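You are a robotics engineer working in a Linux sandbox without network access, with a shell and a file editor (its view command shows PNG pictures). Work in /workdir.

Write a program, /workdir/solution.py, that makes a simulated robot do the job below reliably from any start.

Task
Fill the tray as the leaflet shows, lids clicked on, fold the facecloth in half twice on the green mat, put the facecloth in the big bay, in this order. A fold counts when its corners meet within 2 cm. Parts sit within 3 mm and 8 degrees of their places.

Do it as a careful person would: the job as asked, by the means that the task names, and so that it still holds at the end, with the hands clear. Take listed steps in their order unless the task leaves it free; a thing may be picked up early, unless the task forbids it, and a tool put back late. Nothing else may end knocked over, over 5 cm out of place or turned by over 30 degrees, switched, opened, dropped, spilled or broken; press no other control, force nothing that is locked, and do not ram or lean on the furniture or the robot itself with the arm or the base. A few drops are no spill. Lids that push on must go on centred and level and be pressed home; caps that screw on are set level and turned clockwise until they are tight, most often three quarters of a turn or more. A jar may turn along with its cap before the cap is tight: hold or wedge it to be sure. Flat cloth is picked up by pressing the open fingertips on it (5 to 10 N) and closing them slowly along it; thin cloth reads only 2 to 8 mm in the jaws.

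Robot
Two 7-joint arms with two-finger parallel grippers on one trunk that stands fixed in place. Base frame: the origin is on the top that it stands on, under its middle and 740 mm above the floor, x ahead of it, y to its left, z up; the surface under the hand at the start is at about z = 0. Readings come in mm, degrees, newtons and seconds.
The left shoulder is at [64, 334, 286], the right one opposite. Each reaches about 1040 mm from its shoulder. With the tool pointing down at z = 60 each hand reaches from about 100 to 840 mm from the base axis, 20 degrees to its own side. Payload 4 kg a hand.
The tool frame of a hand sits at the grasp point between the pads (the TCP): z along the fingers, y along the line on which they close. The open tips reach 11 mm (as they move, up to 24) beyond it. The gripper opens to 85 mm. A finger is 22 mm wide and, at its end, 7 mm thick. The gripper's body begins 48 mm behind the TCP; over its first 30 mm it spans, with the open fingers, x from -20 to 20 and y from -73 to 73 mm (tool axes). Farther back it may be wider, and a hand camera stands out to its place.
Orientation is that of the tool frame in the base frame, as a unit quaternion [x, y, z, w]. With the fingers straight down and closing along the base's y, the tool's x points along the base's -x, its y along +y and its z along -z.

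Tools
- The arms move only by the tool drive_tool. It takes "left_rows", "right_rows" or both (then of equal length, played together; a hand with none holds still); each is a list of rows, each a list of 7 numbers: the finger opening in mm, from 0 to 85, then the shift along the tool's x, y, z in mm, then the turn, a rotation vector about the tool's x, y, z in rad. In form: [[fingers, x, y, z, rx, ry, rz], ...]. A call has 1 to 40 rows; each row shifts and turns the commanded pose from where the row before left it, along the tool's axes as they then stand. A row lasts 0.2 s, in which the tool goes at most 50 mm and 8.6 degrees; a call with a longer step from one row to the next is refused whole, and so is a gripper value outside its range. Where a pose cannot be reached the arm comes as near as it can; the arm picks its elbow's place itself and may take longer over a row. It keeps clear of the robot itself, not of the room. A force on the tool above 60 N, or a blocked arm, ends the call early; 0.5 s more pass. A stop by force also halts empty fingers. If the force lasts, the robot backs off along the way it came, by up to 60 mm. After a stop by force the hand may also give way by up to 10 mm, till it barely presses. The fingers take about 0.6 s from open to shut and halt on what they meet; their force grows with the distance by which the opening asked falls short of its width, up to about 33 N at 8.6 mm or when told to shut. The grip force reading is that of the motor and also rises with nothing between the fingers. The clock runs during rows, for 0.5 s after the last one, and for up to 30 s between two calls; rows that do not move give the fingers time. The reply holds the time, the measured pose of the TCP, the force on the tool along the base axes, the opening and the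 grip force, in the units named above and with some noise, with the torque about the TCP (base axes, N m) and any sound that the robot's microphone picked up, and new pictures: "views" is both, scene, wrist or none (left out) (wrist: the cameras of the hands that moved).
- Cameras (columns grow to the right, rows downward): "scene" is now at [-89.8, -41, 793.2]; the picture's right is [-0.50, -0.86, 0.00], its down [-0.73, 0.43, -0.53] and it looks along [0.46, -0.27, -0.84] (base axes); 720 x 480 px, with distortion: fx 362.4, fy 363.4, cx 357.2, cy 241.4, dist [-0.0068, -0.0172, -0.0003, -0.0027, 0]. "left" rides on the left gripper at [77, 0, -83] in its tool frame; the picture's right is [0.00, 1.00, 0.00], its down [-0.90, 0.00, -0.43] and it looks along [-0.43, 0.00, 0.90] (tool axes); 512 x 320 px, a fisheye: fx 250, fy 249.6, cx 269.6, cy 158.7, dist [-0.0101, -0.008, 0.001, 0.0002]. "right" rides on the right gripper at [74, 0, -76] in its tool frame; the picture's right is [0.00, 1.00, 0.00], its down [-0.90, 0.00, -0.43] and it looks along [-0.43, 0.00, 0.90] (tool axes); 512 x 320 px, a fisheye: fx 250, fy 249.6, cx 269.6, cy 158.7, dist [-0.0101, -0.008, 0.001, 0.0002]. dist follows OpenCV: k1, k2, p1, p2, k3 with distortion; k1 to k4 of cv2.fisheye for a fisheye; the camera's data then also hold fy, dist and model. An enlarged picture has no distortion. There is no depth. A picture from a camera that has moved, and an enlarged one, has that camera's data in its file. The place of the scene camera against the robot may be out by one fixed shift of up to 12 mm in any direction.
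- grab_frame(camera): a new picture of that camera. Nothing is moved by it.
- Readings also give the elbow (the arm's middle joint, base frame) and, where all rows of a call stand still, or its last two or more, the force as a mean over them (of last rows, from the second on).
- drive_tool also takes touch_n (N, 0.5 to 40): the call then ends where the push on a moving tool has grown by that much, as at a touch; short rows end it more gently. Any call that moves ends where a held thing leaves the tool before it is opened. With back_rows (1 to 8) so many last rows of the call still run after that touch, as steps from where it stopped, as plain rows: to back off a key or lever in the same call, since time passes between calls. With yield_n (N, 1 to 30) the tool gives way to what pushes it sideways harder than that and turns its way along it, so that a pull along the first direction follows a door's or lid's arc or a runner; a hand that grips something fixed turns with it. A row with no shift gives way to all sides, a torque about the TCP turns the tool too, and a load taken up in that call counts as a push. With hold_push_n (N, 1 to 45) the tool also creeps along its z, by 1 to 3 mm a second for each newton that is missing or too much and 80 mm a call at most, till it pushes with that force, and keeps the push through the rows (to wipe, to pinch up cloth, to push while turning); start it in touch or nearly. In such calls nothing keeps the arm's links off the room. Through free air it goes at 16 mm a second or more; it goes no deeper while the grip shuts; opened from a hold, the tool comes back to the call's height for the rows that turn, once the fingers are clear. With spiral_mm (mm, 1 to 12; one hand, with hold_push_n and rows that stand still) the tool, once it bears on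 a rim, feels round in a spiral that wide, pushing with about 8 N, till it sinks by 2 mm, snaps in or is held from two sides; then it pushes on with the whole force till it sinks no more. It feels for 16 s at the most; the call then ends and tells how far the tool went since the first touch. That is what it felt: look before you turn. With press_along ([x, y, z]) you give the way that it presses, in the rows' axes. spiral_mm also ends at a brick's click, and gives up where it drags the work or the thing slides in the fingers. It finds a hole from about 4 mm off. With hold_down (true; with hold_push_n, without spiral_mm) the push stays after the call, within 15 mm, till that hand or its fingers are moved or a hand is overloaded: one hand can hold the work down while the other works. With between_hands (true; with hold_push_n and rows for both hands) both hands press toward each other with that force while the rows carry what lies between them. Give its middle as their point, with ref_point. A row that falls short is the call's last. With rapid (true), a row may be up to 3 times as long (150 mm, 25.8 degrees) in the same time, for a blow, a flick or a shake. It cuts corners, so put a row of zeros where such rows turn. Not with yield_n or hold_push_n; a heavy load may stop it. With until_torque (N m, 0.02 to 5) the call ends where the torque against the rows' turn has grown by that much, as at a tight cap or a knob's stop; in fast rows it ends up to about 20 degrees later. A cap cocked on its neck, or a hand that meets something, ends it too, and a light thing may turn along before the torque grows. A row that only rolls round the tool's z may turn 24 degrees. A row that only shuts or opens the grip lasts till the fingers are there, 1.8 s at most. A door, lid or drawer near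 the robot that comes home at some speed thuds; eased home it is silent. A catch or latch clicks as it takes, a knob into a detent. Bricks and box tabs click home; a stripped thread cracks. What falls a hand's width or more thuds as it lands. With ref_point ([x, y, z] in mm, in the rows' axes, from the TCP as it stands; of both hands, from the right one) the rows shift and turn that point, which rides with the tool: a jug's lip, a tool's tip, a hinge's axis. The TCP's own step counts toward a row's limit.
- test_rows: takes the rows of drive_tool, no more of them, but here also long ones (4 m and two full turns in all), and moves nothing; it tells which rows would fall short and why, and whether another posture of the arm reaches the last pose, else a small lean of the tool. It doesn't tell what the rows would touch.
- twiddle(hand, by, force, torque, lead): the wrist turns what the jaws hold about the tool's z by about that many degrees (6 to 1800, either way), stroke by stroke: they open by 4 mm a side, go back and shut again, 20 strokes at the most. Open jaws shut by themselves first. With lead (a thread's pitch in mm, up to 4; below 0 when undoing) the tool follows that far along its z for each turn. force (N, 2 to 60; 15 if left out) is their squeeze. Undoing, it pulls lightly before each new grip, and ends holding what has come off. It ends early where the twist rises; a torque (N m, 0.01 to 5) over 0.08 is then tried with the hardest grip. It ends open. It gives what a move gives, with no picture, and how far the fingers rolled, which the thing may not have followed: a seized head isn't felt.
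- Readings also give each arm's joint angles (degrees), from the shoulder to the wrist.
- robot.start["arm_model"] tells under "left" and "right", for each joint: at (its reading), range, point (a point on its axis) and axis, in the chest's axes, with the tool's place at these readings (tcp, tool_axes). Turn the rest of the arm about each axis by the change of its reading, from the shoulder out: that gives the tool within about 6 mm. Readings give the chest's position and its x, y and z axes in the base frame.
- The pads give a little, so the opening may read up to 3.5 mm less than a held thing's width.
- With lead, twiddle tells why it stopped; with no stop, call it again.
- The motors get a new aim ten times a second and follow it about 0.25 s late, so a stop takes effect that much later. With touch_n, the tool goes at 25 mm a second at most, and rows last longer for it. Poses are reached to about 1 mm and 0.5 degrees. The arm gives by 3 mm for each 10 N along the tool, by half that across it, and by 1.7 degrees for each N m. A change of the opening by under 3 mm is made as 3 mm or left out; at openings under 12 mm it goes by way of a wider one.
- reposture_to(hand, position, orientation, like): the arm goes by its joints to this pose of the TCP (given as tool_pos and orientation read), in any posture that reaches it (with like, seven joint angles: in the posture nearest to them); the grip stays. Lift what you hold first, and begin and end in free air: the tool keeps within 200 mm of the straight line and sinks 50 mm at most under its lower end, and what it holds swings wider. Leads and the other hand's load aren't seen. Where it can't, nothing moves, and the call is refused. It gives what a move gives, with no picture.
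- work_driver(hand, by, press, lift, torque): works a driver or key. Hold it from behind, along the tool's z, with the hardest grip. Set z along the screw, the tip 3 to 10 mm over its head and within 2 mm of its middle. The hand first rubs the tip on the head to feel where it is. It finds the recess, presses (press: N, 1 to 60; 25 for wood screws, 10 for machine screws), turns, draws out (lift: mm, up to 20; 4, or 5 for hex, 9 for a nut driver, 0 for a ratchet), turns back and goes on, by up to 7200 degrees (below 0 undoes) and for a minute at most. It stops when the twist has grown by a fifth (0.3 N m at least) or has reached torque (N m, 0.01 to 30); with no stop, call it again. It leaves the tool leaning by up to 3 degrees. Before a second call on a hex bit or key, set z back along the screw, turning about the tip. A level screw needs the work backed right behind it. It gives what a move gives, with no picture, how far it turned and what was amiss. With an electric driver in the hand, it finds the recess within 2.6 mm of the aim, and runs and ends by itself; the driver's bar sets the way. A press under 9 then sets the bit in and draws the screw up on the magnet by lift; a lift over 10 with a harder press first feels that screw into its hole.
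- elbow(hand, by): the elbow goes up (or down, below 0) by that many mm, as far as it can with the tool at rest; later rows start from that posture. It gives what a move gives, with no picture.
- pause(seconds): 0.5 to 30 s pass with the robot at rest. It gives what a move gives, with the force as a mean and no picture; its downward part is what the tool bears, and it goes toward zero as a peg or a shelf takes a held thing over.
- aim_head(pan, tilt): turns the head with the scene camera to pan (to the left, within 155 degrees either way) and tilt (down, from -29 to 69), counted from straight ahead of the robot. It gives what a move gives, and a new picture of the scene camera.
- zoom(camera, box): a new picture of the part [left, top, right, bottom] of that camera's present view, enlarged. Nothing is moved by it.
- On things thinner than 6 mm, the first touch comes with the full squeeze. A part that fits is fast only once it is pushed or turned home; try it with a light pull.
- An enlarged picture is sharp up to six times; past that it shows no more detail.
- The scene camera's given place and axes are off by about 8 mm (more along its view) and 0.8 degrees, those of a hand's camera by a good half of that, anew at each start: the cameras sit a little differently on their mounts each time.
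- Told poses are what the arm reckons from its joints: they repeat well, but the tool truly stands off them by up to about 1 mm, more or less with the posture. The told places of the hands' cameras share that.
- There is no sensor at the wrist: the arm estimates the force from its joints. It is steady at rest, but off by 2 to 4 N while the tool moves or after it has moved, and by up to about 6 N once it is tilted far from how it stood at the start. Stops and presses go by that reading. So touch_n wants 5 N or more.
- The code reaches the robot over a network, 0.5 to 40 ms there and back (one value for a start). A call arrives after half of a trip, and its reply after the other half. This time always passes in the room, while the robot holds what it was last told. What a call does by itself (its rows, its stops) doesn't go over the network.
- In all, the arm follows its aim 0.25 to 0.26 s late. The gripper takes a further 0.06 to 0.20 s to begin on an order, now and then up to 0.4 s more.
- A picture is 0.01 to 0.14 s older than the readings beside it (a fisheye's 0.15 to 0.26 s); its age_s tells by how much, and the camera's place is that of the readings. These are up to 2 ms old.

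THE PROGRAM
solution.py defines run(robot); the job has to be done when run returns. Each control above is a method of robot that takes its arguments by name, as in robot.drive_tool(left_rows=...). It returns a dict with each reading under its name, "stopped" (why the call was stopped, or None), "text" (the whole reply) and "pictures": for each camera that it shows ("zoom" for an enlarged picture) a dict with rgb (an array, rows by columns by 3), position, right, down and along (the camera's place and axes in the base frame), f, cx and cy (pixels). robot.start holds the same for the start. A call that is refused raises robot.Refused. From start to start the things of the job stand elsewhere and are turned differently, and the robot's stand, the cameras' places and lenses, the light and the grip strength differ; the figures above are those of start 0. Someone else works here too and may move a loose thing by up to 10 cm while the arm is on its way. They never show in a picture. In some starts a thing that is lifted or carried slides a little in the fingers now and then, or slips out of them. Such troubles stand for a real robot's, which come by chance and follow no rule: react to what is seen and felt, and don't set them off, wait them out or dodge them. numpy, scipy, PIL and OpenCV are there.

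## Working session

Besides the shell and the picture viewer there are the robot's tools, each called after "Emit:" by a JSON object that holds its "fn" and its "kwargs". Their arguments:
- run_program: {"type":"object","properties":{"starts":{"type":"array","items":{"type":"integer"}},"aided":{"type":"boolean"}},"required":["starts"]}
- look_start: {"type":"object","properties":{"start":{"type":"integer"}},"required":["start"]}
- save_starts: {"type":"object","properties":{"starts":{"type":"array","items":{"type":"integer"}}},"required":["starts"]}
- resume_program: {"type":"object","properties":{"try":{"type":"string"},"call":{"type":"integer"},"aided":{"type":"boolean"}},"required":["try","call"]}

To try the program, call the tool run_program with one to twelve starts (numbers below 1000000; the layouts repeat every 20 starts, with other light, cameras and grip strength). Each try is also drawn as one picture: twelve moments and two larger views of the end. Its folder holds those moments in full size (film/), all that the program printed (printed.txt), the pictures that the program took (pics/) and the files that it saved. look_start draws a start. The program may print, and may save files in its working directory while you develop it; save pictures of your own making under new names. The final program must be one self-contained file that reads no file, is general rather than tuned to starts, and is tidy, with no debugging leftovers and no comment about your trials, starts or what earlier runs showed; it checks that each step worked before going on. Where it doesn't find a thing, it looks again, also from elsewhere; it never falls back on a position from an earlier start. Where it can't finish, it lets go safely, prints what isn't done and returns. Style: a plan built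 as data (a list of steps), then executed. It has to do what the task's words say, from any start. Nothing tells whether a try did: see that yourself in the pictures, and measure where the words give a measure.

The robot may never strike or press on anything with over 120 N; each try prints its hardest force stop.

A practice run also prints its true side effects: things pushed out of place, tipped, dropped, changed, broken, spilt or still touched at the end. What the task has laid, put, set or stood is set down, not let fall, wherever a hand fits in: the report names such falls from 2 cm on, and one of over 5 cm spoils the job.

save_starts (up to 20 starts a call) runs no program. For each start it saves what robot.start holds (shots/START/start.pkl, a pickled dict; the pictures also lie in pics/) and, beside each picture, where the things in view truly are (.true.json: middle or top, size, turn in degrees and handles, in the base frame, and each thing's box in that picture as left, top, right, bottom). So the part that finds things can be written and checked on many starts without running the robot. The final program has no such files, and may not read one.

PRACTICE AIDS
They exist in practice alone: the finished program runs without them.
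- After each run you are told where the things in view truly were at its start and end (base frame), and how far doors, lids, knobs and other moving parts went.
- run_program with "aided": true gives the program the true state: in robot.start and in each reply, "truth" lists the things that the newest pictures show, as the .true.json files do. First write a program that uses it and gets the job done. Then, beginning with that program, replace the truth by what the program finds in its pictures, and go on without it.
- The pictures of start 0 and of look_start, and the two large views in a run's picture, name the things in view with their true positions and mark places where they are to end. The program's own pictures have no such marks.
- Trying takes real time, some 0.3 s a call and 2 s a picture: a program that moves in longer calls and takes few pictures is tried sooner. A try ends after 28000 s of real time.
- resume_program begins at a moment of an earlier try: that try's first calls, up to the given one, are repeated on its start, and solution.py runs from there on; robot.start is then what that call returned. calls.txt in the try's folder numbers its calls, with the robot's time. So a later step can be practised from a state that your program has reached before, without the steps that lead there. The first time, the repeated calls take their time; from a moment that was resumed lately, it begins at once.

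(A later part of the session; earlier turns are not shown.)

```bash
cd /workdir; ls; wc -l src/*
```

```text
__pycache__
a.py
b.py
build.py
cl.py
cl.sh
dev
dev0.py
ed.py
fa.py
fb.py
fc.py
fd.py
fe.py
ff.py
fitdims.py
g_cloth_old.py
lg.sh
lib.py
lint.py
m1.py
m2.py
mock.py
mont.py
mounts.pkl
off.py
pics
runs
shots
solution.py
src
src_bak_029
src_bak_032
st.py
start0
sv.py
t1.py
t10.py
t11.py
t12.py
t13.py
t14.py
t15.py
t16.py
t17.py
t18.py
t19.py
t2.py
t20.py
t21.py
t22.py
t3.py
t4.py
t5.py
t6.py
t7.py
t8.py
t9.py
truth.py
v
   113 src/a_base.py
   113 src/a_pictures.py
   200 src/b_robot.py
   291 src/c_shapes.py
   327 src/d_fit.py
   319 src/e_bench.py
   408 src/f_parts.py
   641 src/g_cloth.py
    65 src/h_plan.py
  2477 total
```

```bash
cd /workdir; cat src/g_cloth.py
```

```text
# ---------------------------------------------------------------- seeing the cloth

PINK = (0.26, -0.04)
CLOTH_SIDE = 300.0
CORNERS_MEET = 19.0


def largest_outline(mask):
    outlines = cv2.findContours(mask, cv2.RETR_EXTERNAL, cv2.CHAIN_APPROX_NONE)[0]
    return max(outlines, key=cv2.contourArea, default=np.zeros((1, 1, 2), np.int32))[:, 0]


def box_round(points):
    """The smallest rectangle round these points: its pose, turned by 45 degrees at most, and its size."""
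    (x, y), size, angle = cv2.minAreaRect(np.float32(points[:, :2]))
    return standing(x, y, 0, wrap(angle, 90)), np.array(size if abs(wrap(angle, 180)) < 45 else size[::-1])


@dataclass
class Tip:
    """A point that sticks out of the outline, the way inward, its likeness to a corner and its place on the outline."""
    at: np.ndarray
    inward: np.ndarray
    squareness: float
    mark: float


class Spread:
    """The cloth's outline as seen from above, in the mat's frame, on a map with a cell for each millimetre."""
    HALF = 450

    def __init__(self, bench, views, level=3.0):
        cells = np.stack(np.meshgrid(*[np.arange(-self.HALF, self.HALF)] * 2), -1)
        ground = bench.poses[MAT] @ np.insert(cells.astype(float), 2, level, -1)
        on_mat = np.all(np.abs(cells) < MAT.shape.size[:2] / 2 - 6, -1)
        pink, pale, shown = np.zeros((3, *on_mat.shape))
        for view in views:
            clear = open_pixels(view).copy()
            for shape, pose in (*view.other_hand, *((t.shape, bench.poses[t]) for t in (MAST, ARM_FOOT, LEAFLET))):
                clear &= ~silhouette(view, shape, pose, 2)
            red, yellow, light = np.moveaxis(tint_map(view), 2, 0)
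            layers = np.dstack([(red > PINK[0]) & (yellow < PINK[1] + 0.15 * red), (red > -0.1) & (light > -0.5), clear])
            seen = sample((layers & clear[..., None]).astype(np.float32), view.project(ground))
            pink, pale, shown = pink + seen[..., 0], pale + seen[..., 1], shown + seen[..., 2]
        pink = cv2.morphologyEx(np.uint8(pink > 0.55 * shown), cv2.MORPH_OPEN, disc(1))
        striped = (pale > 0.55 * shown) & on_mat & (cv2.dilate(pink, disc(14)) > 0)
        bridged = (cv2.morphologyEx(pink, cv2.MORPH_CLOSE, disc(16)) > 0) & ~on_mat
        mask = cv2.morphologyEx(np.uint8((pink > 0) | striped | bridged), cv2.MORPH_CLOSE, disc(3))
        outline = largest_outline(mask)
        self.area = cv2.contourArea(outline)
        self.outline = np.insert(outline.astype(float) - self.HALF, 2, 0, -1)
        self.sure = cv2.erode(np.uint8(shown > 0.9), disc(5))[outline[:, 1], outline[:, 0]] > 0
        smooth = ndimage.gaussian_filter1d(self.outline, 3, axis=0, mode="wrap")
        self.marks = np.linalg.norm(smooth - np.roll(smooth, 1, 0), axis=1).cumsum()

    def run_from(self, index, way, first=8, last=45):
        """The straight line through a stretch of the outline: a point, its direction and the stretch's waviness."""
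        points = self.outline[(index + way * np.arange(first, last)) % len(self.outline)]
        _, sizes, directions = np.linalg.svd(points - points.mean(0), full_matrices=False)
        return points.mean(0), directions[0] * np.sign(directions[0] @ (points[-1] - points[0])), sizes[1] / 6

    def tips(self):
        before, after = (unit(np.roll(self.outline, k, 0) - self.outline) for k in (22, -22))
        sharp = (1 + np.sum(before * after, 1)) * (np.cross(before, after)[:, 2] > 0) * self.sure
        sharp = ndimage.gaussian_filter1d(sharp, 2, mode="wrap")
        found = []
        for index in np.flatnonzero((sharp == ndimage.maximum_filter1d(sharp, 35, mode="wrap")) & (sharp > 0.15)):
            (p, one, wavy), (q, two, other_wavy) = (self.run_from(index, way) for way in (-1, 1))
            angle, at = np.degrees(np.arccos(np.clip(one @ two, -1, 1))), self.outline[index]
            crossing = p + one * np.linalg.lstsq(np.column_stack([one, -two]), q - p, rcond=None)[0][0]
            flaws = [(angle - 88) / 20, max(wavy, other_wavy) / 2, norm(crossing - at) / 7]
            found.append(Tip(crossing if flaws[2] < 1 else at, unit(before[index] + after[index]),
                             float(np.exp(-0.5 * np.sum(np.square(flaws)))), self.marks[index]))
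        return found

    def hem(self, side=1):
        """The two corners, left first, of a whole edge that lies bare on the far (1) or near (-1) side; or None."""
        best, pair = 0.2, None
        for first, second in itertools.permutations(self.tips, 2):
            span, length = second.at - first.at, (second.mark - first.mark) % self.marks[-1]
            square = min(first.inward @ toward(heading(span) - 45), second.inward @ toward(heading(span) - 135))
            if (abs(length - CLOTH_SIDE) < 40 and norm(span) > 0.85 * length and abs(heading(span * side)) < 55
                    and square > 0.82 and min(first.squareness, second.squareness) > best):
                best, pair = min(first.squareness, second.squareness), (first, second)[::side]
        return pair

    def rough_hem(self):
        """The two far tips, left first, of a cloth that lies mostly open; or None."""
        if self.area < 0.6 * CLOTH_SIDE ** 2 or not self.tips:
            return None
        left, right = (self.trailing(way)[0] for way in (135, 45))
        return (left, right) if 210 < norm(right.at - left.at) < 320 and abs(heading(right.at - left.at)) < 55 else None

    def trailing(self, way):
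        """The tips, first those that lie farthest this way."""
        return sorted(self.tips, key=lambda tip: -tip.at @ toward(way) - 25 * tip.squareness)

    def beside(self, tip, distance):
        """The two points of the outline at this distance from a tip, the near one first."""
        points = []
        for mark in np.array([tip.mark - distance, tip.mark + distance]) % self.marks[-1]:
            index = np.searchsorted(self.marks, mark)
            points.append(Tip(self.outline[index], toward(heading(self.run_from(index, 1, -20, 20)[1]) - 90), 0, mark))
        return sorted(points, key=lambda point: point.at[1])

    def tip_near(self, point):
        return min(self.tips, key=lambda tip: norm(tip.at - point) - 40 * tip.squareness, default=None)

    def extent(self, corner, way, beside):
        """Where the cloth begins and ends along a way from a corner, a little to one side of that line."""
        along, aside = np.array([way, beside]) @ (self.outline - corner).T
        ends = [along[(np.abs(aside - np.percentile(aside, 10) - 28) < 10) & half] for half in (along < 75, along > 75)]
        return [float(np.median(end)) if len(end) else np.nan for end in ends]

    def box(self):
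        return box_round(self.outline)


def find_mat(bench):
    """Finds the mat as the largest green patch that has a mat's measures."""
    hand, tray = bench.rig.left, bench.poses[TRAY]
    for point in ([-330, 70, 390], [-300, 20, 450], [-400, 120, 450], [-280, 160, 450]):
        view = bench.look_from(hand, tray @ point, tray.yaw + 90)
        outline = largest_outline(cv2.morphologyEx(np.uint8(paint_map(view, "mat") > 0.3), cv2.MORPH_CLOSE, disc(2)))
        pose, size = box_round(tray.inverse @ view.on_level(outline, 0))
        log('mat', size, terr(bench.rig, MAT, tray @ pose))
        if np.abs(size - MAT.shape.size[:2]).max() < 25:
            bench.poses[MAT] = tray @ pose
            return
    raise StepFailed("the green mat was not found")


def watch_cloth(bench, hand, level=3.0):
    """Looks down on the mat."""
    mat = bench.poses[MAT]
    hand.fingers = 85.0
    point = [-20 if hand is bench.rig.left else 80, 75, 390]
    spread = Spread(bench, [bench.look_from(hand, mat @ point, mat.yaw + 90)], level)
    log('  see', show_spread(bench, spread))
    return spread


def edge_inset(bench, view, corner, way, beside):
    """How far from the outline's corner, along a way, the innermost layer's edge shows as a dark line."""
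    depths, lengths, slopes = np.arange(-3, 85, 0.5), np.arange(-20.0, 20), np.linspace(-0.4, 0.4, 17)
    offsets = depths[:, None, None] + slopes[:, None] * lengths
    points = bench.poses[MAT] @ (corner + offsets[..., None] * way + (lengths[:, None] + 42) * beside)
    red = sample(np.log(view.rgb[..., 0].astype(np.float32) + 8), view.project(points))
    red = ndimage.gaussian_filter1d(red.reshape(len(depths), len(slopes), 2, -1).mean(-1), 1, axis=0)
    darkness = (np.minimum(red[:-12], red[12:]) - red[6:-6]).min(-1)
    best = darkness.max(1)
    lines = np.flatnonzero((best > 0.03) & (best == ndimage.maximum_filter1d(best, 13)))
    log('   lines', [(int(depths[k + 6]), round(float(best[k]), 2)) for k in lines])
    return max((depths[k + 6] - 20 * slopes[darkness[k].argmax()] for k in lines), default=0.0)


@dataclass
class OpenCorner:
    """Where the lowest layer's corner lies under a fold, the ways from it to the fold's spine and along the hem,
    and how far it is from the spine."""
    at: np.ndarray
    to_spine: np.ndarray
    along_hem: np.ndarray
    depth: float = None


def corner_gap(bench, hand, corner, level):
    """Measures how far the layers' corners lie apart. Once its depth is known, the corner is found from the spine."""
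    mat, ways = bench.poses[MAT], np.array([corner.to_spine, corner.along_hem])
    hand.fingers = 85.0
    bench.travel(hand, hand.leaned(mat @ (corner.at - ways.sum(0) * 70 + [0, -80, 300]), mat.yaw + 90))
    view = hand.look(mat @ (corner.at + ways.sum(0) * 65), 125)
    spread = Spread(bench, [view], level)
    (hem, spine), (side, other_side) = spread.extent(corner.at, *ways), spread.extent(corner.at, *ways[::-1])
    outer = corner.at + [hem, side] @ ways
    if not np.isfinite([*outer, spine]).all():
        return np.inf
    corner.depth = corner.depth or spine
    overhang = spine - hem - corner.depth
    insets = [edge_inset(bench, view, at_height(outer, level + 3), *order) for order in (ways, ways[::-1])]
    corner.at = outer + corner.to_spine * overhang
    log('  gap', hand.side, 'hem %.0f side %.0f length %.0f width %.0f depth %.0f over %.0f' % (hem, side, spine - hem, other_side - side, corner.depth, overhang), np.array(insets), cloth_truth(bench))
    return float(np.hypot(max(abs(overhang), insets[0]), insets[1]))


# ---------------------------------------------------------------- handling the cloth

PINCH = 48.0
ONE_LAYER = 7.5
CORNER_MARGIN = 16.0
TO_TIPS = Pose((0, 0, 24))


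def fingertips(bench, hand):
    return bench.poses[MAT].inverse @ (hand.pose @ TO_TIPS.at)


def facing_of(bench, hand):
    return wrap(split_axes(hand.pose.axes)[0] - bench.poses[MAT].yaw)


def arm_room(bench, hand, pose):
    """Above 0 where the arm reaches the pose and the hand is well clear of the right arm's foot."""
    room = hand.slack(pose) - 6
    for shape in (hand.wrist, gripper_shape(40)):
        if room > 0:
            room = min(room, gap_between(shape, pose, ARM_FOOT.shape, bench.poses[ARM_FOOT], 31) - 30)
    return room


def holding_pose(bench, hand, point, facing):
    """The most upright pose with the fingertips at this point of the mat's frame."""
    mat = bench.poses[MAT]
    ways = hand.outward(mat @ point) + 180, bench.rig.right.outward(mat @ point)
    poses = [Pose(mat @ point, hand_axes(mat.yaw + facing, lean, way)) @ TO_TIPS.inverse
             for lean in range(0, 53, 4) for way in ways]
    room = functools.partial(arm_room, bench, hand)
    return next((pose for pose in poses if room(pose) > 0), None) or max(poses, key=room)


def pinching_pose(bench, hand, point, way, opening, slant=0):
    """The handiest pose with one fingertip at a point of the mat's frame and the other this way from it; or None."""
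    mat = bench.poses[MAT]
    options = []
    for flip, lean in itertools.product((-90, 90), range(-32, 33, 4)):
        facing = mat.yaw + way + flip
        axes = turn(toward(mat.yaw + way - 90) * np.radians(slant)) @ hand_axes(facing, lean, facing)
        pose = Pose(mat @ (point + toward(way) * opening / 2), axes) @ TO_TIPS.inverse
        if abs(wrap(way + flip - 10)) < 115:
            options.append((abs(lean) + 0.1 * abs(wrap(way + flip - 20)), pose))
    for _, pose in sorted(options, key=lambda option: option[0]):
        ends = [pose, pose.raised(60), pose.shifted(toward(mat.yaw + way) * opening / 2)]
        if all(arm_room(bench, hand, end) > 0 and hand.gap_to_other(end) > 22 for end in ends) and all(
                bench.hand_gap(hand, pose.raised(12), width, [MAT], 6) > 5 for width in (opening, opening / 2, 0)):
            return pose
    return None


def pinch(bench, hand, point, ways, opening=PINCH, slant=0):
    """Presses the open fingertips on the cloth and draws the one at `point` to the other; None if out of reach."""
    for way in ways:
        pose = pinching_pose(bench, hand, point, way, opening, slant)
        if pose:
            break
    else:
        return None
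    hand.fingers = opening
    hand.move(*plan_route(bench, hand, pose.raised(60), None), pose.raised(16))
    if norm(hand.pose.at - pose.raised(16).at) > 8:
        back_away(bench, hand)
        return None
    hand.move(pose.raised(-6), speed=SLOW, touch_n=6)
    log('  touch', fingertips(bench, hand)[2], hand.force[2])
    rows = round(opening / 4)
    step = toward(bench.poses[MAT].yaw + way) @ pose.axes * (opening - 4) / 2 / rows
    closing = [[width, *step, 0, 0, 0] for width in np.linspace(opening, 0, rows + 1)[1:]]
    hand.fingers = 0.0
    bench.rig.drive({hand: [[opening] + [0] * 6] * 2 + closing + [[0] * 7] * 2},
                    hold_push_n=7, press_along=(-UP @ pose.axes).tolist())
    log('  pinch', hand.side, point[:2], 'way %.0f face %.0f lean %.0f' % (way, facing_of(bench, hand), 180 - pose.tilt), 'z %.1f' % fingertips(bench, hand)[2], 'w', hand.width, cloth_truth(bench))
    if not holds_cloth(hand):
        let_go(hand)
    return holds_cloth(hand)


def holds_cloth(hand):
    return hand.fingers == 0 and hand.width > 1.2


def let_go(*hands):
    """Opens the fingers only a little while they are low, so that they drag nothing."""
    rig = hands[0].rig
    rig.drive({hand: [[width] + [0] * 6 for width in (16, 24, 24)] for hand in hands})
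    for height, opening in ((20, 24.0), (50, 60.0)):
        for hand in hands:
            hand.fingers = opening
        rig.move({hand: [hand.pose.raised(height)] for hand in hands}, CARRYING)


def back_away(bench, hand):
    """Draws a hand that the robot has halted near the other arm away from it."""
    hand.shift(toward(hand.other.outward(hand.pose.at)) * 50 + UP * 40, speed=STEADY)


def park(bench, hand):
    point = (355, 0, 240) if hand is bench.rig.right else (-250, 275, 260)
    if norm(fingertips(bench, hand) - point) > 20:
        bench.travel(hand, holding_pose(bench, hand, point, 30), rest=0)
    hand.tuck_elbow()


def lead(bench, ways, facings, speed=STEADY, **options):
    """Leads the fingertips of hands that hold the cloth through points of the mat's frame."""
< truncated lines 297-338 >
... middle + ([20, across, 0] - middle) * shares[:, None] ** 2
    middles[:, 2] = 140, 240, 300, max(height, 300), height
    halves = np.array([toward(heading(line) * (1 - share)) * span / 2 for share in shares])
    ways, now = dict(zip(hands, (middles - halves, middles + halves))), [facing_of(bench, hand) for hand in hands]
    wished = np.array([wrap(now[0] - heading(line)), right_facing])

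    def turns(ends):
        return [start + (end - start) * shares for start, end in zip(now, ends)]

    def is_clear(ends):
        poses = (map(functools.partial(holding_pose, bench, hand), ways[hand], facings)
                 for hand, facings in zip(hands, turns(ends)))
        return all(rig.left.gap_to_other(*pair) > min(gap - 6, 18) for pair in zip(*poses))

    options = sorted(itertools.product(range(-90, 91, 30), range(-60, 61, 30)), key=lambda ends: norm(wrap(ends - wished)))
    facings = next(filter(is_clear, options), (90, 0))
    lead(bench, ways, turns(facings), 170)
    return facings


def lay_out(bench, height, right_facing):
    """Draws the cloth taut between both hands and lays it toward the robot, so that its lowest corners trail."""
    rig, far = bench.rig, far_limit(bench)
    facings = hang_between(bench, float(np.clip(norm(hand_line(bench)) - 4, 175, 320)), far, height, right_facing)
    lead(bench, side_by_side(rig, 335, [(far, height)]), facings, SLOW, touch_n=5)
    log('  lay', facings[0], norm(hand_line(bench)), facings, rig.left.force, rig.right.force)
    span = max(norm(hand_line(bench)) - 16, 175)
    lead(bench, side_by_side(rig, span, [(far - 15, height - 8), (0, height - 140), (-15, 85)]), facings, 180)


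def pinch_tip(bench, hand, tips):
    """Pinches the first of these tips that the hand reaches; tells whether it then holds the cloth, or None."""
    for tip in tips:
        side = np.copysign(1, wrap(heading(fingertips(bench, hand.other) - tip.at) - heading(tip.inward)))
        caught = pinch(bench, hand, tip.at + tip.inward * 17, heading(tip.inward) - side * np.array([42, -42, 20, -20, 0]))
        if caught is not None:
            return caught
    return None


def take_corner(bench, spread):
    """Gets one of the cloth's own corners into the right hand: one that lies bare, or else the one that trails when
    the left hand draws the cloth out."""
    left, right, way = bench.rig.left, bench.rig.right, 150
    bare = [tip for tip in spread.trailing(60) if tip.squareness > 0.75]
    if bare and spread.area > 0.3 * CLOTH_SIDE ** 2:
        park(bench, left)
        if pinch_tip(bench, right, bare):
            if right.width < ONE_LAYER:
                return
            let_go(right)
        spread = None
    for _ in range(7):
        park(bench, right)
        tips, spread = (spread or watch_cloth(bench, left)).trailing(way), None
        if not pinch_tip(bench, left, tips):
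            way += 80
            continue
        way = draw_out(bench, left)
        caught = any(pinch_tip(bench, right, watch_cloth(bench, right).trailing(way)[:1]) for _ in range(2))
        let_go(left)
        park(bench, left)
        if caught:
            return
    raise StepFailed("no corner of the facecloth could be caught")


def open_cloth(bench, spread):
    """The right hand keeps a corner. The left takes an edge, and then the corner that trails: a neighbour of the first."""
    left, right = bench.rig.left, bench.rig.right
    take_corner(bench, spread)
    way, by_edge = draw_out(bench, right), True
    for _ in range(4):
        spread = watch_cloth(bench, left)
        tips = spread.trailing(way)
        if tips and by_edge:
            tips = [*spread.beside(tips[0], 100), *spread.beside(tips[0], 60)]
        caught = pinch_tip(bench, left, tips if by_edge else tips[:2])
        if caught is None:
            park(bench, left)
            way, by_edge = draw_out(bench, right), True
        elif caught:
            lay_out(bench, *((240, -60) if by_edge else (290, 60)))
            if not by_edge:
                break
            let_go(left)
            way, by_edge = 70, False
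    let_go(*filter(holds_cloth, (left, right)))


def put_cloth_down(bench):
    """After a slip or a halt: lowers what the hands still hold toward the middle of the mat and lets it go."""
    hands = [hand for hand in (bench.rig.left, bench.rig.right) if holds_cloth(hand)]
    for hand in {bench.rig.left, bench.rig.right}.difference(hands):
        hand.fingers = 60.0
        park(bench, hand)
    if hands:
        shift = [20, 60, 70] - np.mean([fingertips(bench, hand) for hand in hands], 0)
        with contextlib.suppress(Slipped):
            lead(bench, {hand: [fingertips(bench, hand) + shift] for hand in hands},
                 [facing_of(bench, hand) for hand in hands])
        let_go(*hands)


def take_hem(bench, corners, inset, opening, slant):
    """Pinches a hem at both corners, each after a close look; tells whether both hands hold it."""
    for hand, corner, other in zip((bench.rig.left, bench.rig.right), corners, corners[::-1]):
        side = np.copysign(1, wrap(heading(corner.inward) - heading(other.at - corner.at)))
        way = heading(corner.inward) + side * 45
        aside = toward(way - side * 90) * CORNER_MARGIN
        above = pinching_pose(bench, hand, corner.at + toward(way) * inset + aside, way, opening, slant)
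        at = corner.at
        if above:
            hand.fingers = opening
            bench.travel(hand, above.raised(70), rest=1)
            at = see_corner(bench, hand, corner.at, corner.inward)
        if at is None or not pinch(bench, hand, at + toward(way) * inset + aside, [way, way - side * 20], opening, slant):
            if holds_cloth(hand.other):
                let_go(hand.other)
            return False
    return True


def lay_away(bench):
    """Lays a held hem down on the far side, so that the other one lies bare on the near side."""
    rig, span, far = bench.rig, norm(hand_line(bench)) + 2, far_limit(bench) - 25
    facings = hang_between(bench, span, -10, 264)
    if span < 255:
        lead(bench, side_by_side(rig, 275, [(-10, 264)]), facings, SLOW, touch_n=5)
        span = max(span, norm(hand_line(bench)) - 10)
    lead(bench, side_by_side(rig, span, [(far, 257 - 0.7 * far), (far, 80)]), facings, 180)
    let_go(rig.left, rig.right)


def see_corner(bench, hand, expected, inward, level=5.0):
    """Looks past a hand that holds the cloth for a corner that lies on the mat; returns its place or None."""
    tip = Spread(bench, [hand.look(bench.poses[MAT] @ (expected + inward * 50), 120)], level).tip_near(expected)
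    log('  corner', hand.side, tip and tip.at[:2], cloth_truth(bench))
    return tip.at if tip and norm(tip.at - expected) < 50 else None


def see_hem(bench, hem):
    """Both hands' cameras find the hem that lies about here; returns its frame or None."""
    ends = [see_corner(bench, hand, hem @ [side * CLOTH_SIDE / 2, 0, 0], toward(hem.yaw - 90 - side * 30))
            for hand, side in ((bench.rig.left, -1), (bench.rig.right, 1))]
    if any(end is None for end in ends) or abs(norm(ends[1] - ends[0]) - CLOTH_SIDE) > 12:
        return None
    return standing(*np.mean(ends, 0), heading(ends[1] - ends[0]))


def fold_hem_over(bench):
    """Lays half of the cloth down and brings the held corners onto the other two; returns those, or None."""
    rig, hands = bench.rig, (bench.rig.left, bench.rig.right)
    span, far = CLOTH_SIDE - 2 * CORNER_MARGIN, min(far_limit(bench), 162)
    facings = hang_between(bench, span, far, 277)
    lead(bench, side_by_side(rig, span, [(-23, 130)]), facings, 180, rest=1)
    hem = max(hand.width for hand in hands) < ONE_LAYER and see_hem(bench, standing(20, far - 10))
    if not hem:
        lead(bench, side_by_side(rig, span, [(-23, 80)]), facings)
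        let_go(*hands)
        return None
    for way in ([(-130, 102), (-85, 66), (-58, 34)], [(-43, 22)], [(-40, 18)]):
        lead(bench, side_by_side(rig, span, way, hem @ standing(-6.5, -7)), [hem.yaw] * 2, CARRYING, rest=1)
        hem = see_hem(bench, hem) or hem
    let_go(*hands)
    return [OpenCorner(hem @ [side * CLOTH_SIDE / 2, 0, 0], -hem.axes[:, 1], -side * hem.axes[:, 0]) for side in (-1, 1)]


def smooth_strip(bench, corners):
    """Lifts the once folded cloth by its spine and lays it down again, which takes out humps and flaps."""
    rig = bench.rig
    spine = standing(*np.mean([c.at + c.to_spine * c.depth for c in corners], 0), heading(corners[0].along_hem))
    if all(pinch(bench, hand, spine @ [x, -6, 0], [spine.yaw + 90], 40, 8) for hand, x in ((rig.left, -118), (rig.right, 118))):
        span, end = norm(hand_line(bench)), standing(20, 20)
        facings = [facing_of(bench, hand) - spine.yaw for hand in (rig.left, rig.right)]
        for way, frame in (([(37, 50), (97, 115)], spine), ([(75, 85), (25, 14)], end)):
            lead(bench, side_by_side(rig, span, way, frame), facings, CARRYING)
        for corner, side in zip(corners, (-1, 1)):
            corner.at = end @ [side * CLOTH_SIDE / 2, corner.depth, 0]
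            corner.to_spine, corner.along_hem = toward(-90), -side * toward(0)
    if holds_cloth(rig.left):
        let_go(*filter(holds_cloth, (rig.left, rig.right)))


def corners_meet(bench, corners, level, smooth, limits):
    """Whether the corners meet within the first limit or, after smoothing the cloth, within the second."""
    def gap():
        return max(corner_gap(bench, *pair, level) for pair in zip((bench.rig.left, bench.rig.right), corners))

    first = gap()
    log('GAP', level, first, true_gap(bench))
    if first <= limits[0] or not np.isfinite(first):
        return first <= limits[0]
    smooth(bench, corners)
    second = gap()
    log('SMOOTHED', level, second, true_gap(bench))
    return second <= limits[1]


def fetch_cloth(bench):
    """Takes a cloth that was folded or stowed amiss by its top layer, and draws it out over the mat."""
    right, mat = bench.rig.right, bench.poses[MAT]
    park(bench, bench.rig.left)
    for _ in range(3):
        right.fingers = 85.0
        middle = Spread(bench, [bench.look_from(right, mat @ [150, 70, 420], mat.yaw + 90)], 15).outline.mean(0)
        for point in middle + sorted(grid(30, 30), key=norm):
            point[2] = BIG_BAY.at[2] * bench.is_over_tray(mat @ point)
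            caught = pinch(bench, right, point, [0, 90], 30)
            if caught is not None:
                break
        if caught:
            draw_out(bench, right)
            let_go(right)
            return


def first_fold(bench):
    """Works the cloth open till a hem lies bare on the far side, then on the near side, and folds that one over."""
    if bench.open_corners:
        fetch_cloth(bench)
    bare = rough = 0
    for _ in range(30):
        park(bench, bench.rig.right)
        spread = watch_cloth(bench, bench.rig.left)
        bench.rig.left.tuck_elbow()
        hem = bare and spread.hem(bare)
        if not hem and rough < 2:
            hem, bare, rough = spread.rough_hem(), 1, rough + 1
        log('stage', rough, bare if hem else 0, save(bench, 'stage'), *[h.reading('joint angles').round() for h in (bench.rig.left, bench.rig.right)])
        try:
            if not hem or not take_hem(bench, hem, *((14, 44, 0) if bare > 0 else (2, 46, 2))):
                open_cloth(bench, watch_cloth(bench, bench.rig.left) if hem else spread)
                bare, rough = 1, 0
            elif bare > 0:
                lay_away(bench)
                bare = -1
            else:
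                bench.open_corners = fold_hem_over(bench)
                if bench.open_corners and corners_meet(bench, bench.open_corners, 6, smooth_strip, (13, 17)):
                    return
                bare = 0 if bench.open_corners else 1
        except Slipped:
            put_cloth_down(bench)
            bare = 0
    raise StepFailed("the first fold did not come right")


def take_spine(bench, corner):
    """Pinches the twice folded cloth at the middle of its spine; returns that place, with x pointing out of the cloth."""
    spine = standing(*(corner.at + corner.to_spine * corner.depth + corner.along_hem * 76)[:2], 0,
                     heading(corner.to_spine))
    park(bench, bench.rig.left)
    if not pinch(bench, bench.rig.right, spine @ [8, 0, 0], [spine.yaw + 180], 46, 12):
        raise Slipped
    return spine


def smooth_square(bench, corners):
    """Lifts the twice folded cloth by its spine and lays it down again, which lets flaps fall open."""
    right, spine = bench.rig.right, take_spine(bench, corners[0])
    for way in ([(-35, 0, 40), (-55, 0, 80)], [(-5, 0, 50), (45, 0, 14)]):
        lead(bench, {right: spine @ way}, [facing_of(bench, right)], CARRYING)
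    let_go(right)
    park(bench, right)
    corners[0].at = corners[0].at + corners[0].to_spine * 68


def second_fold(bench):
    """The right hand takes the right end of the strip and lays it on the left one."""
    right, (start, end) = bench.rig.right, (corner.at for corner in bench.open_corners)
    hem = standing(*start, heading(end - start))
    length = norm(end - start)
    park(bench, bench.rig.left)
    if not pinch(bench, right, hem @ [length + 2, -60, 0], [hem.yaw + 180], 52, 5):
        raise Slipped
    facing = facing_of(bench, right)
    for way in ([(length - 66, 50), (length - 110, 94), (150, 106), (96, 77)], [(56.5, 34)]):
        lead(bench, {right: hem @ [(x, -60, z) for x, z in way]}, [facing], CARRYING, rest=1)
        start = see_corner(bench, right, hem.at, toward(hem.yaw - 20), 11)
        log('  spine', right.look(bench.poses[MAT] @ hem @ [140, -50, 10], 110).n)
        hem = hem if start is None else standing(*start, hem.yaw)
    let_go(right)
    park(bench, right)
    bench.open_corners = [OpenCorner(hem.at, hem.axes[:, 0], -hem.axes[:, 1])]
    if not corners_meet(bench, bench.open_corners, 12, smooth_square, (17, 18)):
        raise StepFailed("the corners of the second fold do not meet")


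def stow_cloth(bench):
    """Draws the folded cloth by its spine over the tray's wall into the big bay."""
    right, corner = bench.rig.right, bench.open_corners[0]
    spine, bay = take_spine(bench, corner), bench.poses[MAT].inverse @ bench.poses[TRAY] @ BIG_BAY
    way = [spine @ (-15, 0, 35), *(bay @ [(-150, 0, 45), (-60, 0, 45), (35, 0, 42), (52, 0, 16)])]
    lead(bench, {right: way}, [90 + bay.yaw], CARRYING)
    let_go(right)
    corner.at, corner.to_spine, corner.along_hem = bay @ (-74, 78, -8), bay.axes[:, 0], -bay.axes[:, 1]
    gap = corner_gap(bench, right, corner, 20)
    outline = bay.inverse @ Spread(bench, [right.look(bench.poses[MAT] @ bay.at, 170)], 28).outline
    log('STOWED', gap, true_gap(bench), outline.min(0), outline.max(0))
    if np.any(np.abs(outline[:, :2]) > BIG_BAY_SIZE / 2 + 8):
        raise StepFailed("the facecloth does not lie within the big bay")
    if gap > CORNERS_MEET:
        raise StepFailed("the facecloth's corners do not meet in the big bay")
```

```bash
cd /workdir; sed -n 294,342p src/g_cloth.py; cat src/h_plan.py; cat src/a_base.py
```

```text
def lead(bench, ways, facings, speed=STEADY, **options):
    """Leads the fingertips of hands that hold the cloth through points of the mat's frame."""
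    paths = {hand: [holding_pose(bench, hand, *stop) for stop in zip(way, np.broadcast_to(facing, len(way)))]
             for (hand, way), facing in zip(ways.items(), facings)}
    bench.rig.move(paths, speed, **options)
    log('  led', *[(h.width, int(norm(h.pose.at - paths[h][-1].at))) for h in ways], cloth_truth(bench))
    halted = "touch_n" not in options and any(norm(hand.pose.at - paths[hand][-1].at) > 45 for hand in ways)
    if halted or not all(holds_cloth(hand) for hand in ways):
        raise Slipped


def side_by_side(rig, span, way, frame=standing(20, 0)):
    """The points for both hands to follow a way of (y, z) points across the mat, this far apart."""
    return {hand: frame @ [(side * span / 2, y, z) for y, z in way] for hand, side in ((rig.left, -1), (rig.right, 1))}


def hand_line(bench):
    return fingertips(bench, bench.rig.right) - fingertips(bench, bench.rig.left)


def far_limit(bench):
    """How far across the mat the cloth may lie without touching the leaflet."""
    foot = bench.poses[MAT].inverse @ bench.poses[LEAFLET] @ LEAFLET.shape.cloud
    return float(foot[np.abs(foot[:, 0]) < 190, 1].min(initial=210)) - 5


def draw_out(bench, hand):
    """Lifts the cloth with one hand and lays it out so that its lowest corner trails; returns the way that it points."""
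    if hand is bench.rig.left:
        facing, lift, way = 20, [(60, 90, 400), (225, 70, 425)], [(140, 85, 310), (-235, 215, 40)]
    else:
        facing, lift, way = -10, [(20, 100, 410), (-110, 150, 410)], [(110, 30, 235), (190, -10, 90)]
    lead(bench, {hand: [at_height(fingertips(bench, hand), 180), *lift]}, [facing], FAST)
    lead(bench, {hand: way}, [facing], 180)
    return heading(np.subtract(*way))


def hang_between(bench, span, across, height, right_facing=0):
    """Lifts the cloth with both hands, swinging them round each other, till it hangs free at this place across the mat.
    The hands twist its corners as little as they can; returns how they face."""
    rig, line = bench.rig, hand_line(bench)
    hands, shares = (rig.left, rig.right), np.array([0.15, 0.45, 0.75, 1, 1])
    middle, gap = fingertips(bench, rig.left) + line / 2, rig.left.gap_to_other(rig.left.pose)
    middles = middle + ([20, across, 0] - middle) * shares[:, None] ** 2
    middles[:, 2] = 140, 240, 300, max(height, 300), height
    halves = np.array([toward(heading(line) * (1 - share)) * span / 2 for share in shares])
    ways, now = dict(zip(hands, (middles - halves, middles + halves))), [facing_of(bench, hand) for hand in hands]
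    wished = np.array([wrap(now[0] - heading(line)), right_facing])


# ---------------------------------------------------------------- the plan

@dataclass(frozen=True)
class Step:
    """If its action fails, the plan goes on from `back` steps before it, `retries` times at most."""
    name: str
    action: object
    back: int = 0
    retries: int = 1


def clear_hands(bench):
    """Sets down what the hands still hold, and takes them away from the work."""
    hand = bench.rig.right
    if MAT in bench.poses:
        put_cloth_down(bench)
        for either in (hand, hand.other):
            park(bench, either)
        return
    if hand.width > hand.fingers + 1.5:
        hand.move(Pose(at_height(hand.pose.at, 25), hand.pose.axes), speed=SLOW, touch_n=6)
        hand.set_fingers(min(hand.width + 12, 85))
    hand.move(hand.drawn_in(Pose(at_height(hand.pose.at, 240), hand.pose.axes)), speed=STEADY)


PLAN = [
    Step("find the tray", find_tray),
    Step("find the leaflet", find_leaflet),
    Step("find the parts", find_parts),
    Step("set the left camera on the tray", post_watcher),
    *(Step(f"put the {seat.part.name} in its place", functools.partial(put_in_place, seat=seat)) for seat in SEATS),
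    Step("check the filled tray", check_tray),
    Step("find the green mat", find_mat),
    Step("fold the facecloth in half", first_fold),
    Step("fold it in half again", second_fold, back=1, retries=4),
    Step("find the big bay", check_tray),
    Step("put the facecloth in the big bay", stow_cloth, back=3, retries=3),
    Step("check the packed tray", check_tray),
]


def run(robot):
    bench = Bench(Rig(robot))
    failures, done = [0] * len(PLAN), 0
    while done < len(PLAN):
        step = PLAN[done]
        try:
            log('STEP', step.name, NCALL[0], bench.rig.readings['t'], time.time() - T0, save(bench, step.name), TAG.__setitem__(0, step.name))
            step.action(bench)
            done += 1
        except StepFailed as reason:
            print(f"Could not {step.name}: {reason}.")
            log('FAILED', reason)
            failures[done] += 1
            if failures[done] > step.retries:
                break
            done -= step.back
            with contextlib.suppress(StepFailed):
                clear_hands(bench)
    with contextlib.suppress(StepFailed):
        clear_hands(bench)
    print("Not done: " + "; ".join(step.name for step in PLAN[done:]) + "." if PLAN[done:] else "The job is done.")
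    log('END', bench.rig.readings['t'], time.time() - T0)
"""Packs a wash set: fills the tray, folds the facecloth twice and lays it in the big bay."""
import contextlib
import functools
import itertools
from dataclasses import dataclass

import cv2
import numpy as np
from scipy import ndimage, optimize
from scipy.spatial.transform import Rotation

UP = np.array([0.0, 0.0, 1.0])


class StepFailed(Exception):
    """A step could not be done, or its check did not pass."""


class Slipped(StepFailed):
    def __init__(self):
        super().__init__("what the hand held has left it")


# ---------------------------------------------------------------- geometry

def unit(v):
    v = np.asarray(v, float)
    return v / np.maximum(np.linalg.norm(v, axis=-1, keepdims=True), 1e-9)


def norm(v):
    return float(np.linalg.norm(v))


def wrap(angle, period=360.0):
    return (angle + period / 2) % period - period / 2


def heading(v):
    return float(np.degrees(np.arctan2(v[1], v[0])))


def toward(angle):
    return np.array([np.cos(np.radians(angle)), np.sin(np.radians(angle)), 0.0])


def at_height(p, z):
    return np.array([p[0], p[1], z], float)


def turn(vector):
    return Rotation.from_rotvec(vector).as_matrix()


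def turn_z(angle):
    return turn(UP * np.radians(angle))


def turn_between(a, b):
    """The rotation vector, in the axes of a, that takes the axes a to the axes b."""
    return Rotation.from_matrix(a.T @ b).as_rotvec()


def hand_axes(facing, lean=0.0, lean_to=0.0):
    """Fingers down with the camera toward `facing`; the wrist then leans by `lean` toward `lean_to`."""
    x = toward(facing)
    down = np.column_stack([x, np.cross(-UP, x), -UP])
    return turn(toward(lean_to + 90) * np.radians(lean)) @ down


def split_axes(axes):
    """A hand's axes as its facing and its lean (a rotation vector)."""
    axis = np.cross(-UP, axes[:, 2])
    lean = unit(axis) * np.arctan2(norm(axis), -axes[2, 2])
    return heading(turn(-lean) @ axes[:, 0]), lean


class Pose:
    """A place with axes. `pose @ x` takes points or another pose from its frame to the outer one."""

    def __init__(self, at=(0, 0, 0), axes=None):
        self.at = np.array(at, float)
        self.axes = np.eye(3) if axes is None else axes

    def __matmul__(self, other):
        if isinstance(other, Pose):
            return Pose(self @ other.at, self.axes @ other.axes)
        return np.asarray(other, float) @ self.axes.T + self.at

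    @property
    def inverse(self):
        return Pose(-self.at @ self.axes, self.axes.T)

    @property
    def yaw(self):
        return heading(self.axes[:, 0])

    @property
    def tilt(self):
        return float(np.degrees(np.arccos(np.clip(self.axes[2, 2], -1, 1))))

    def shifted(self, by):
        return Pose(self.at + by, self.axes)

    def raised(self, by):
        return self.shifted(UP * by)

    def angle_to(self, other):
        return float(np.degrees(norm(turn_between(self.axes, other.axes))))


def standing(x, y, z=0.0, yaw=0.0):
    return Pose((x, y, z), turn_z(yaw))
```

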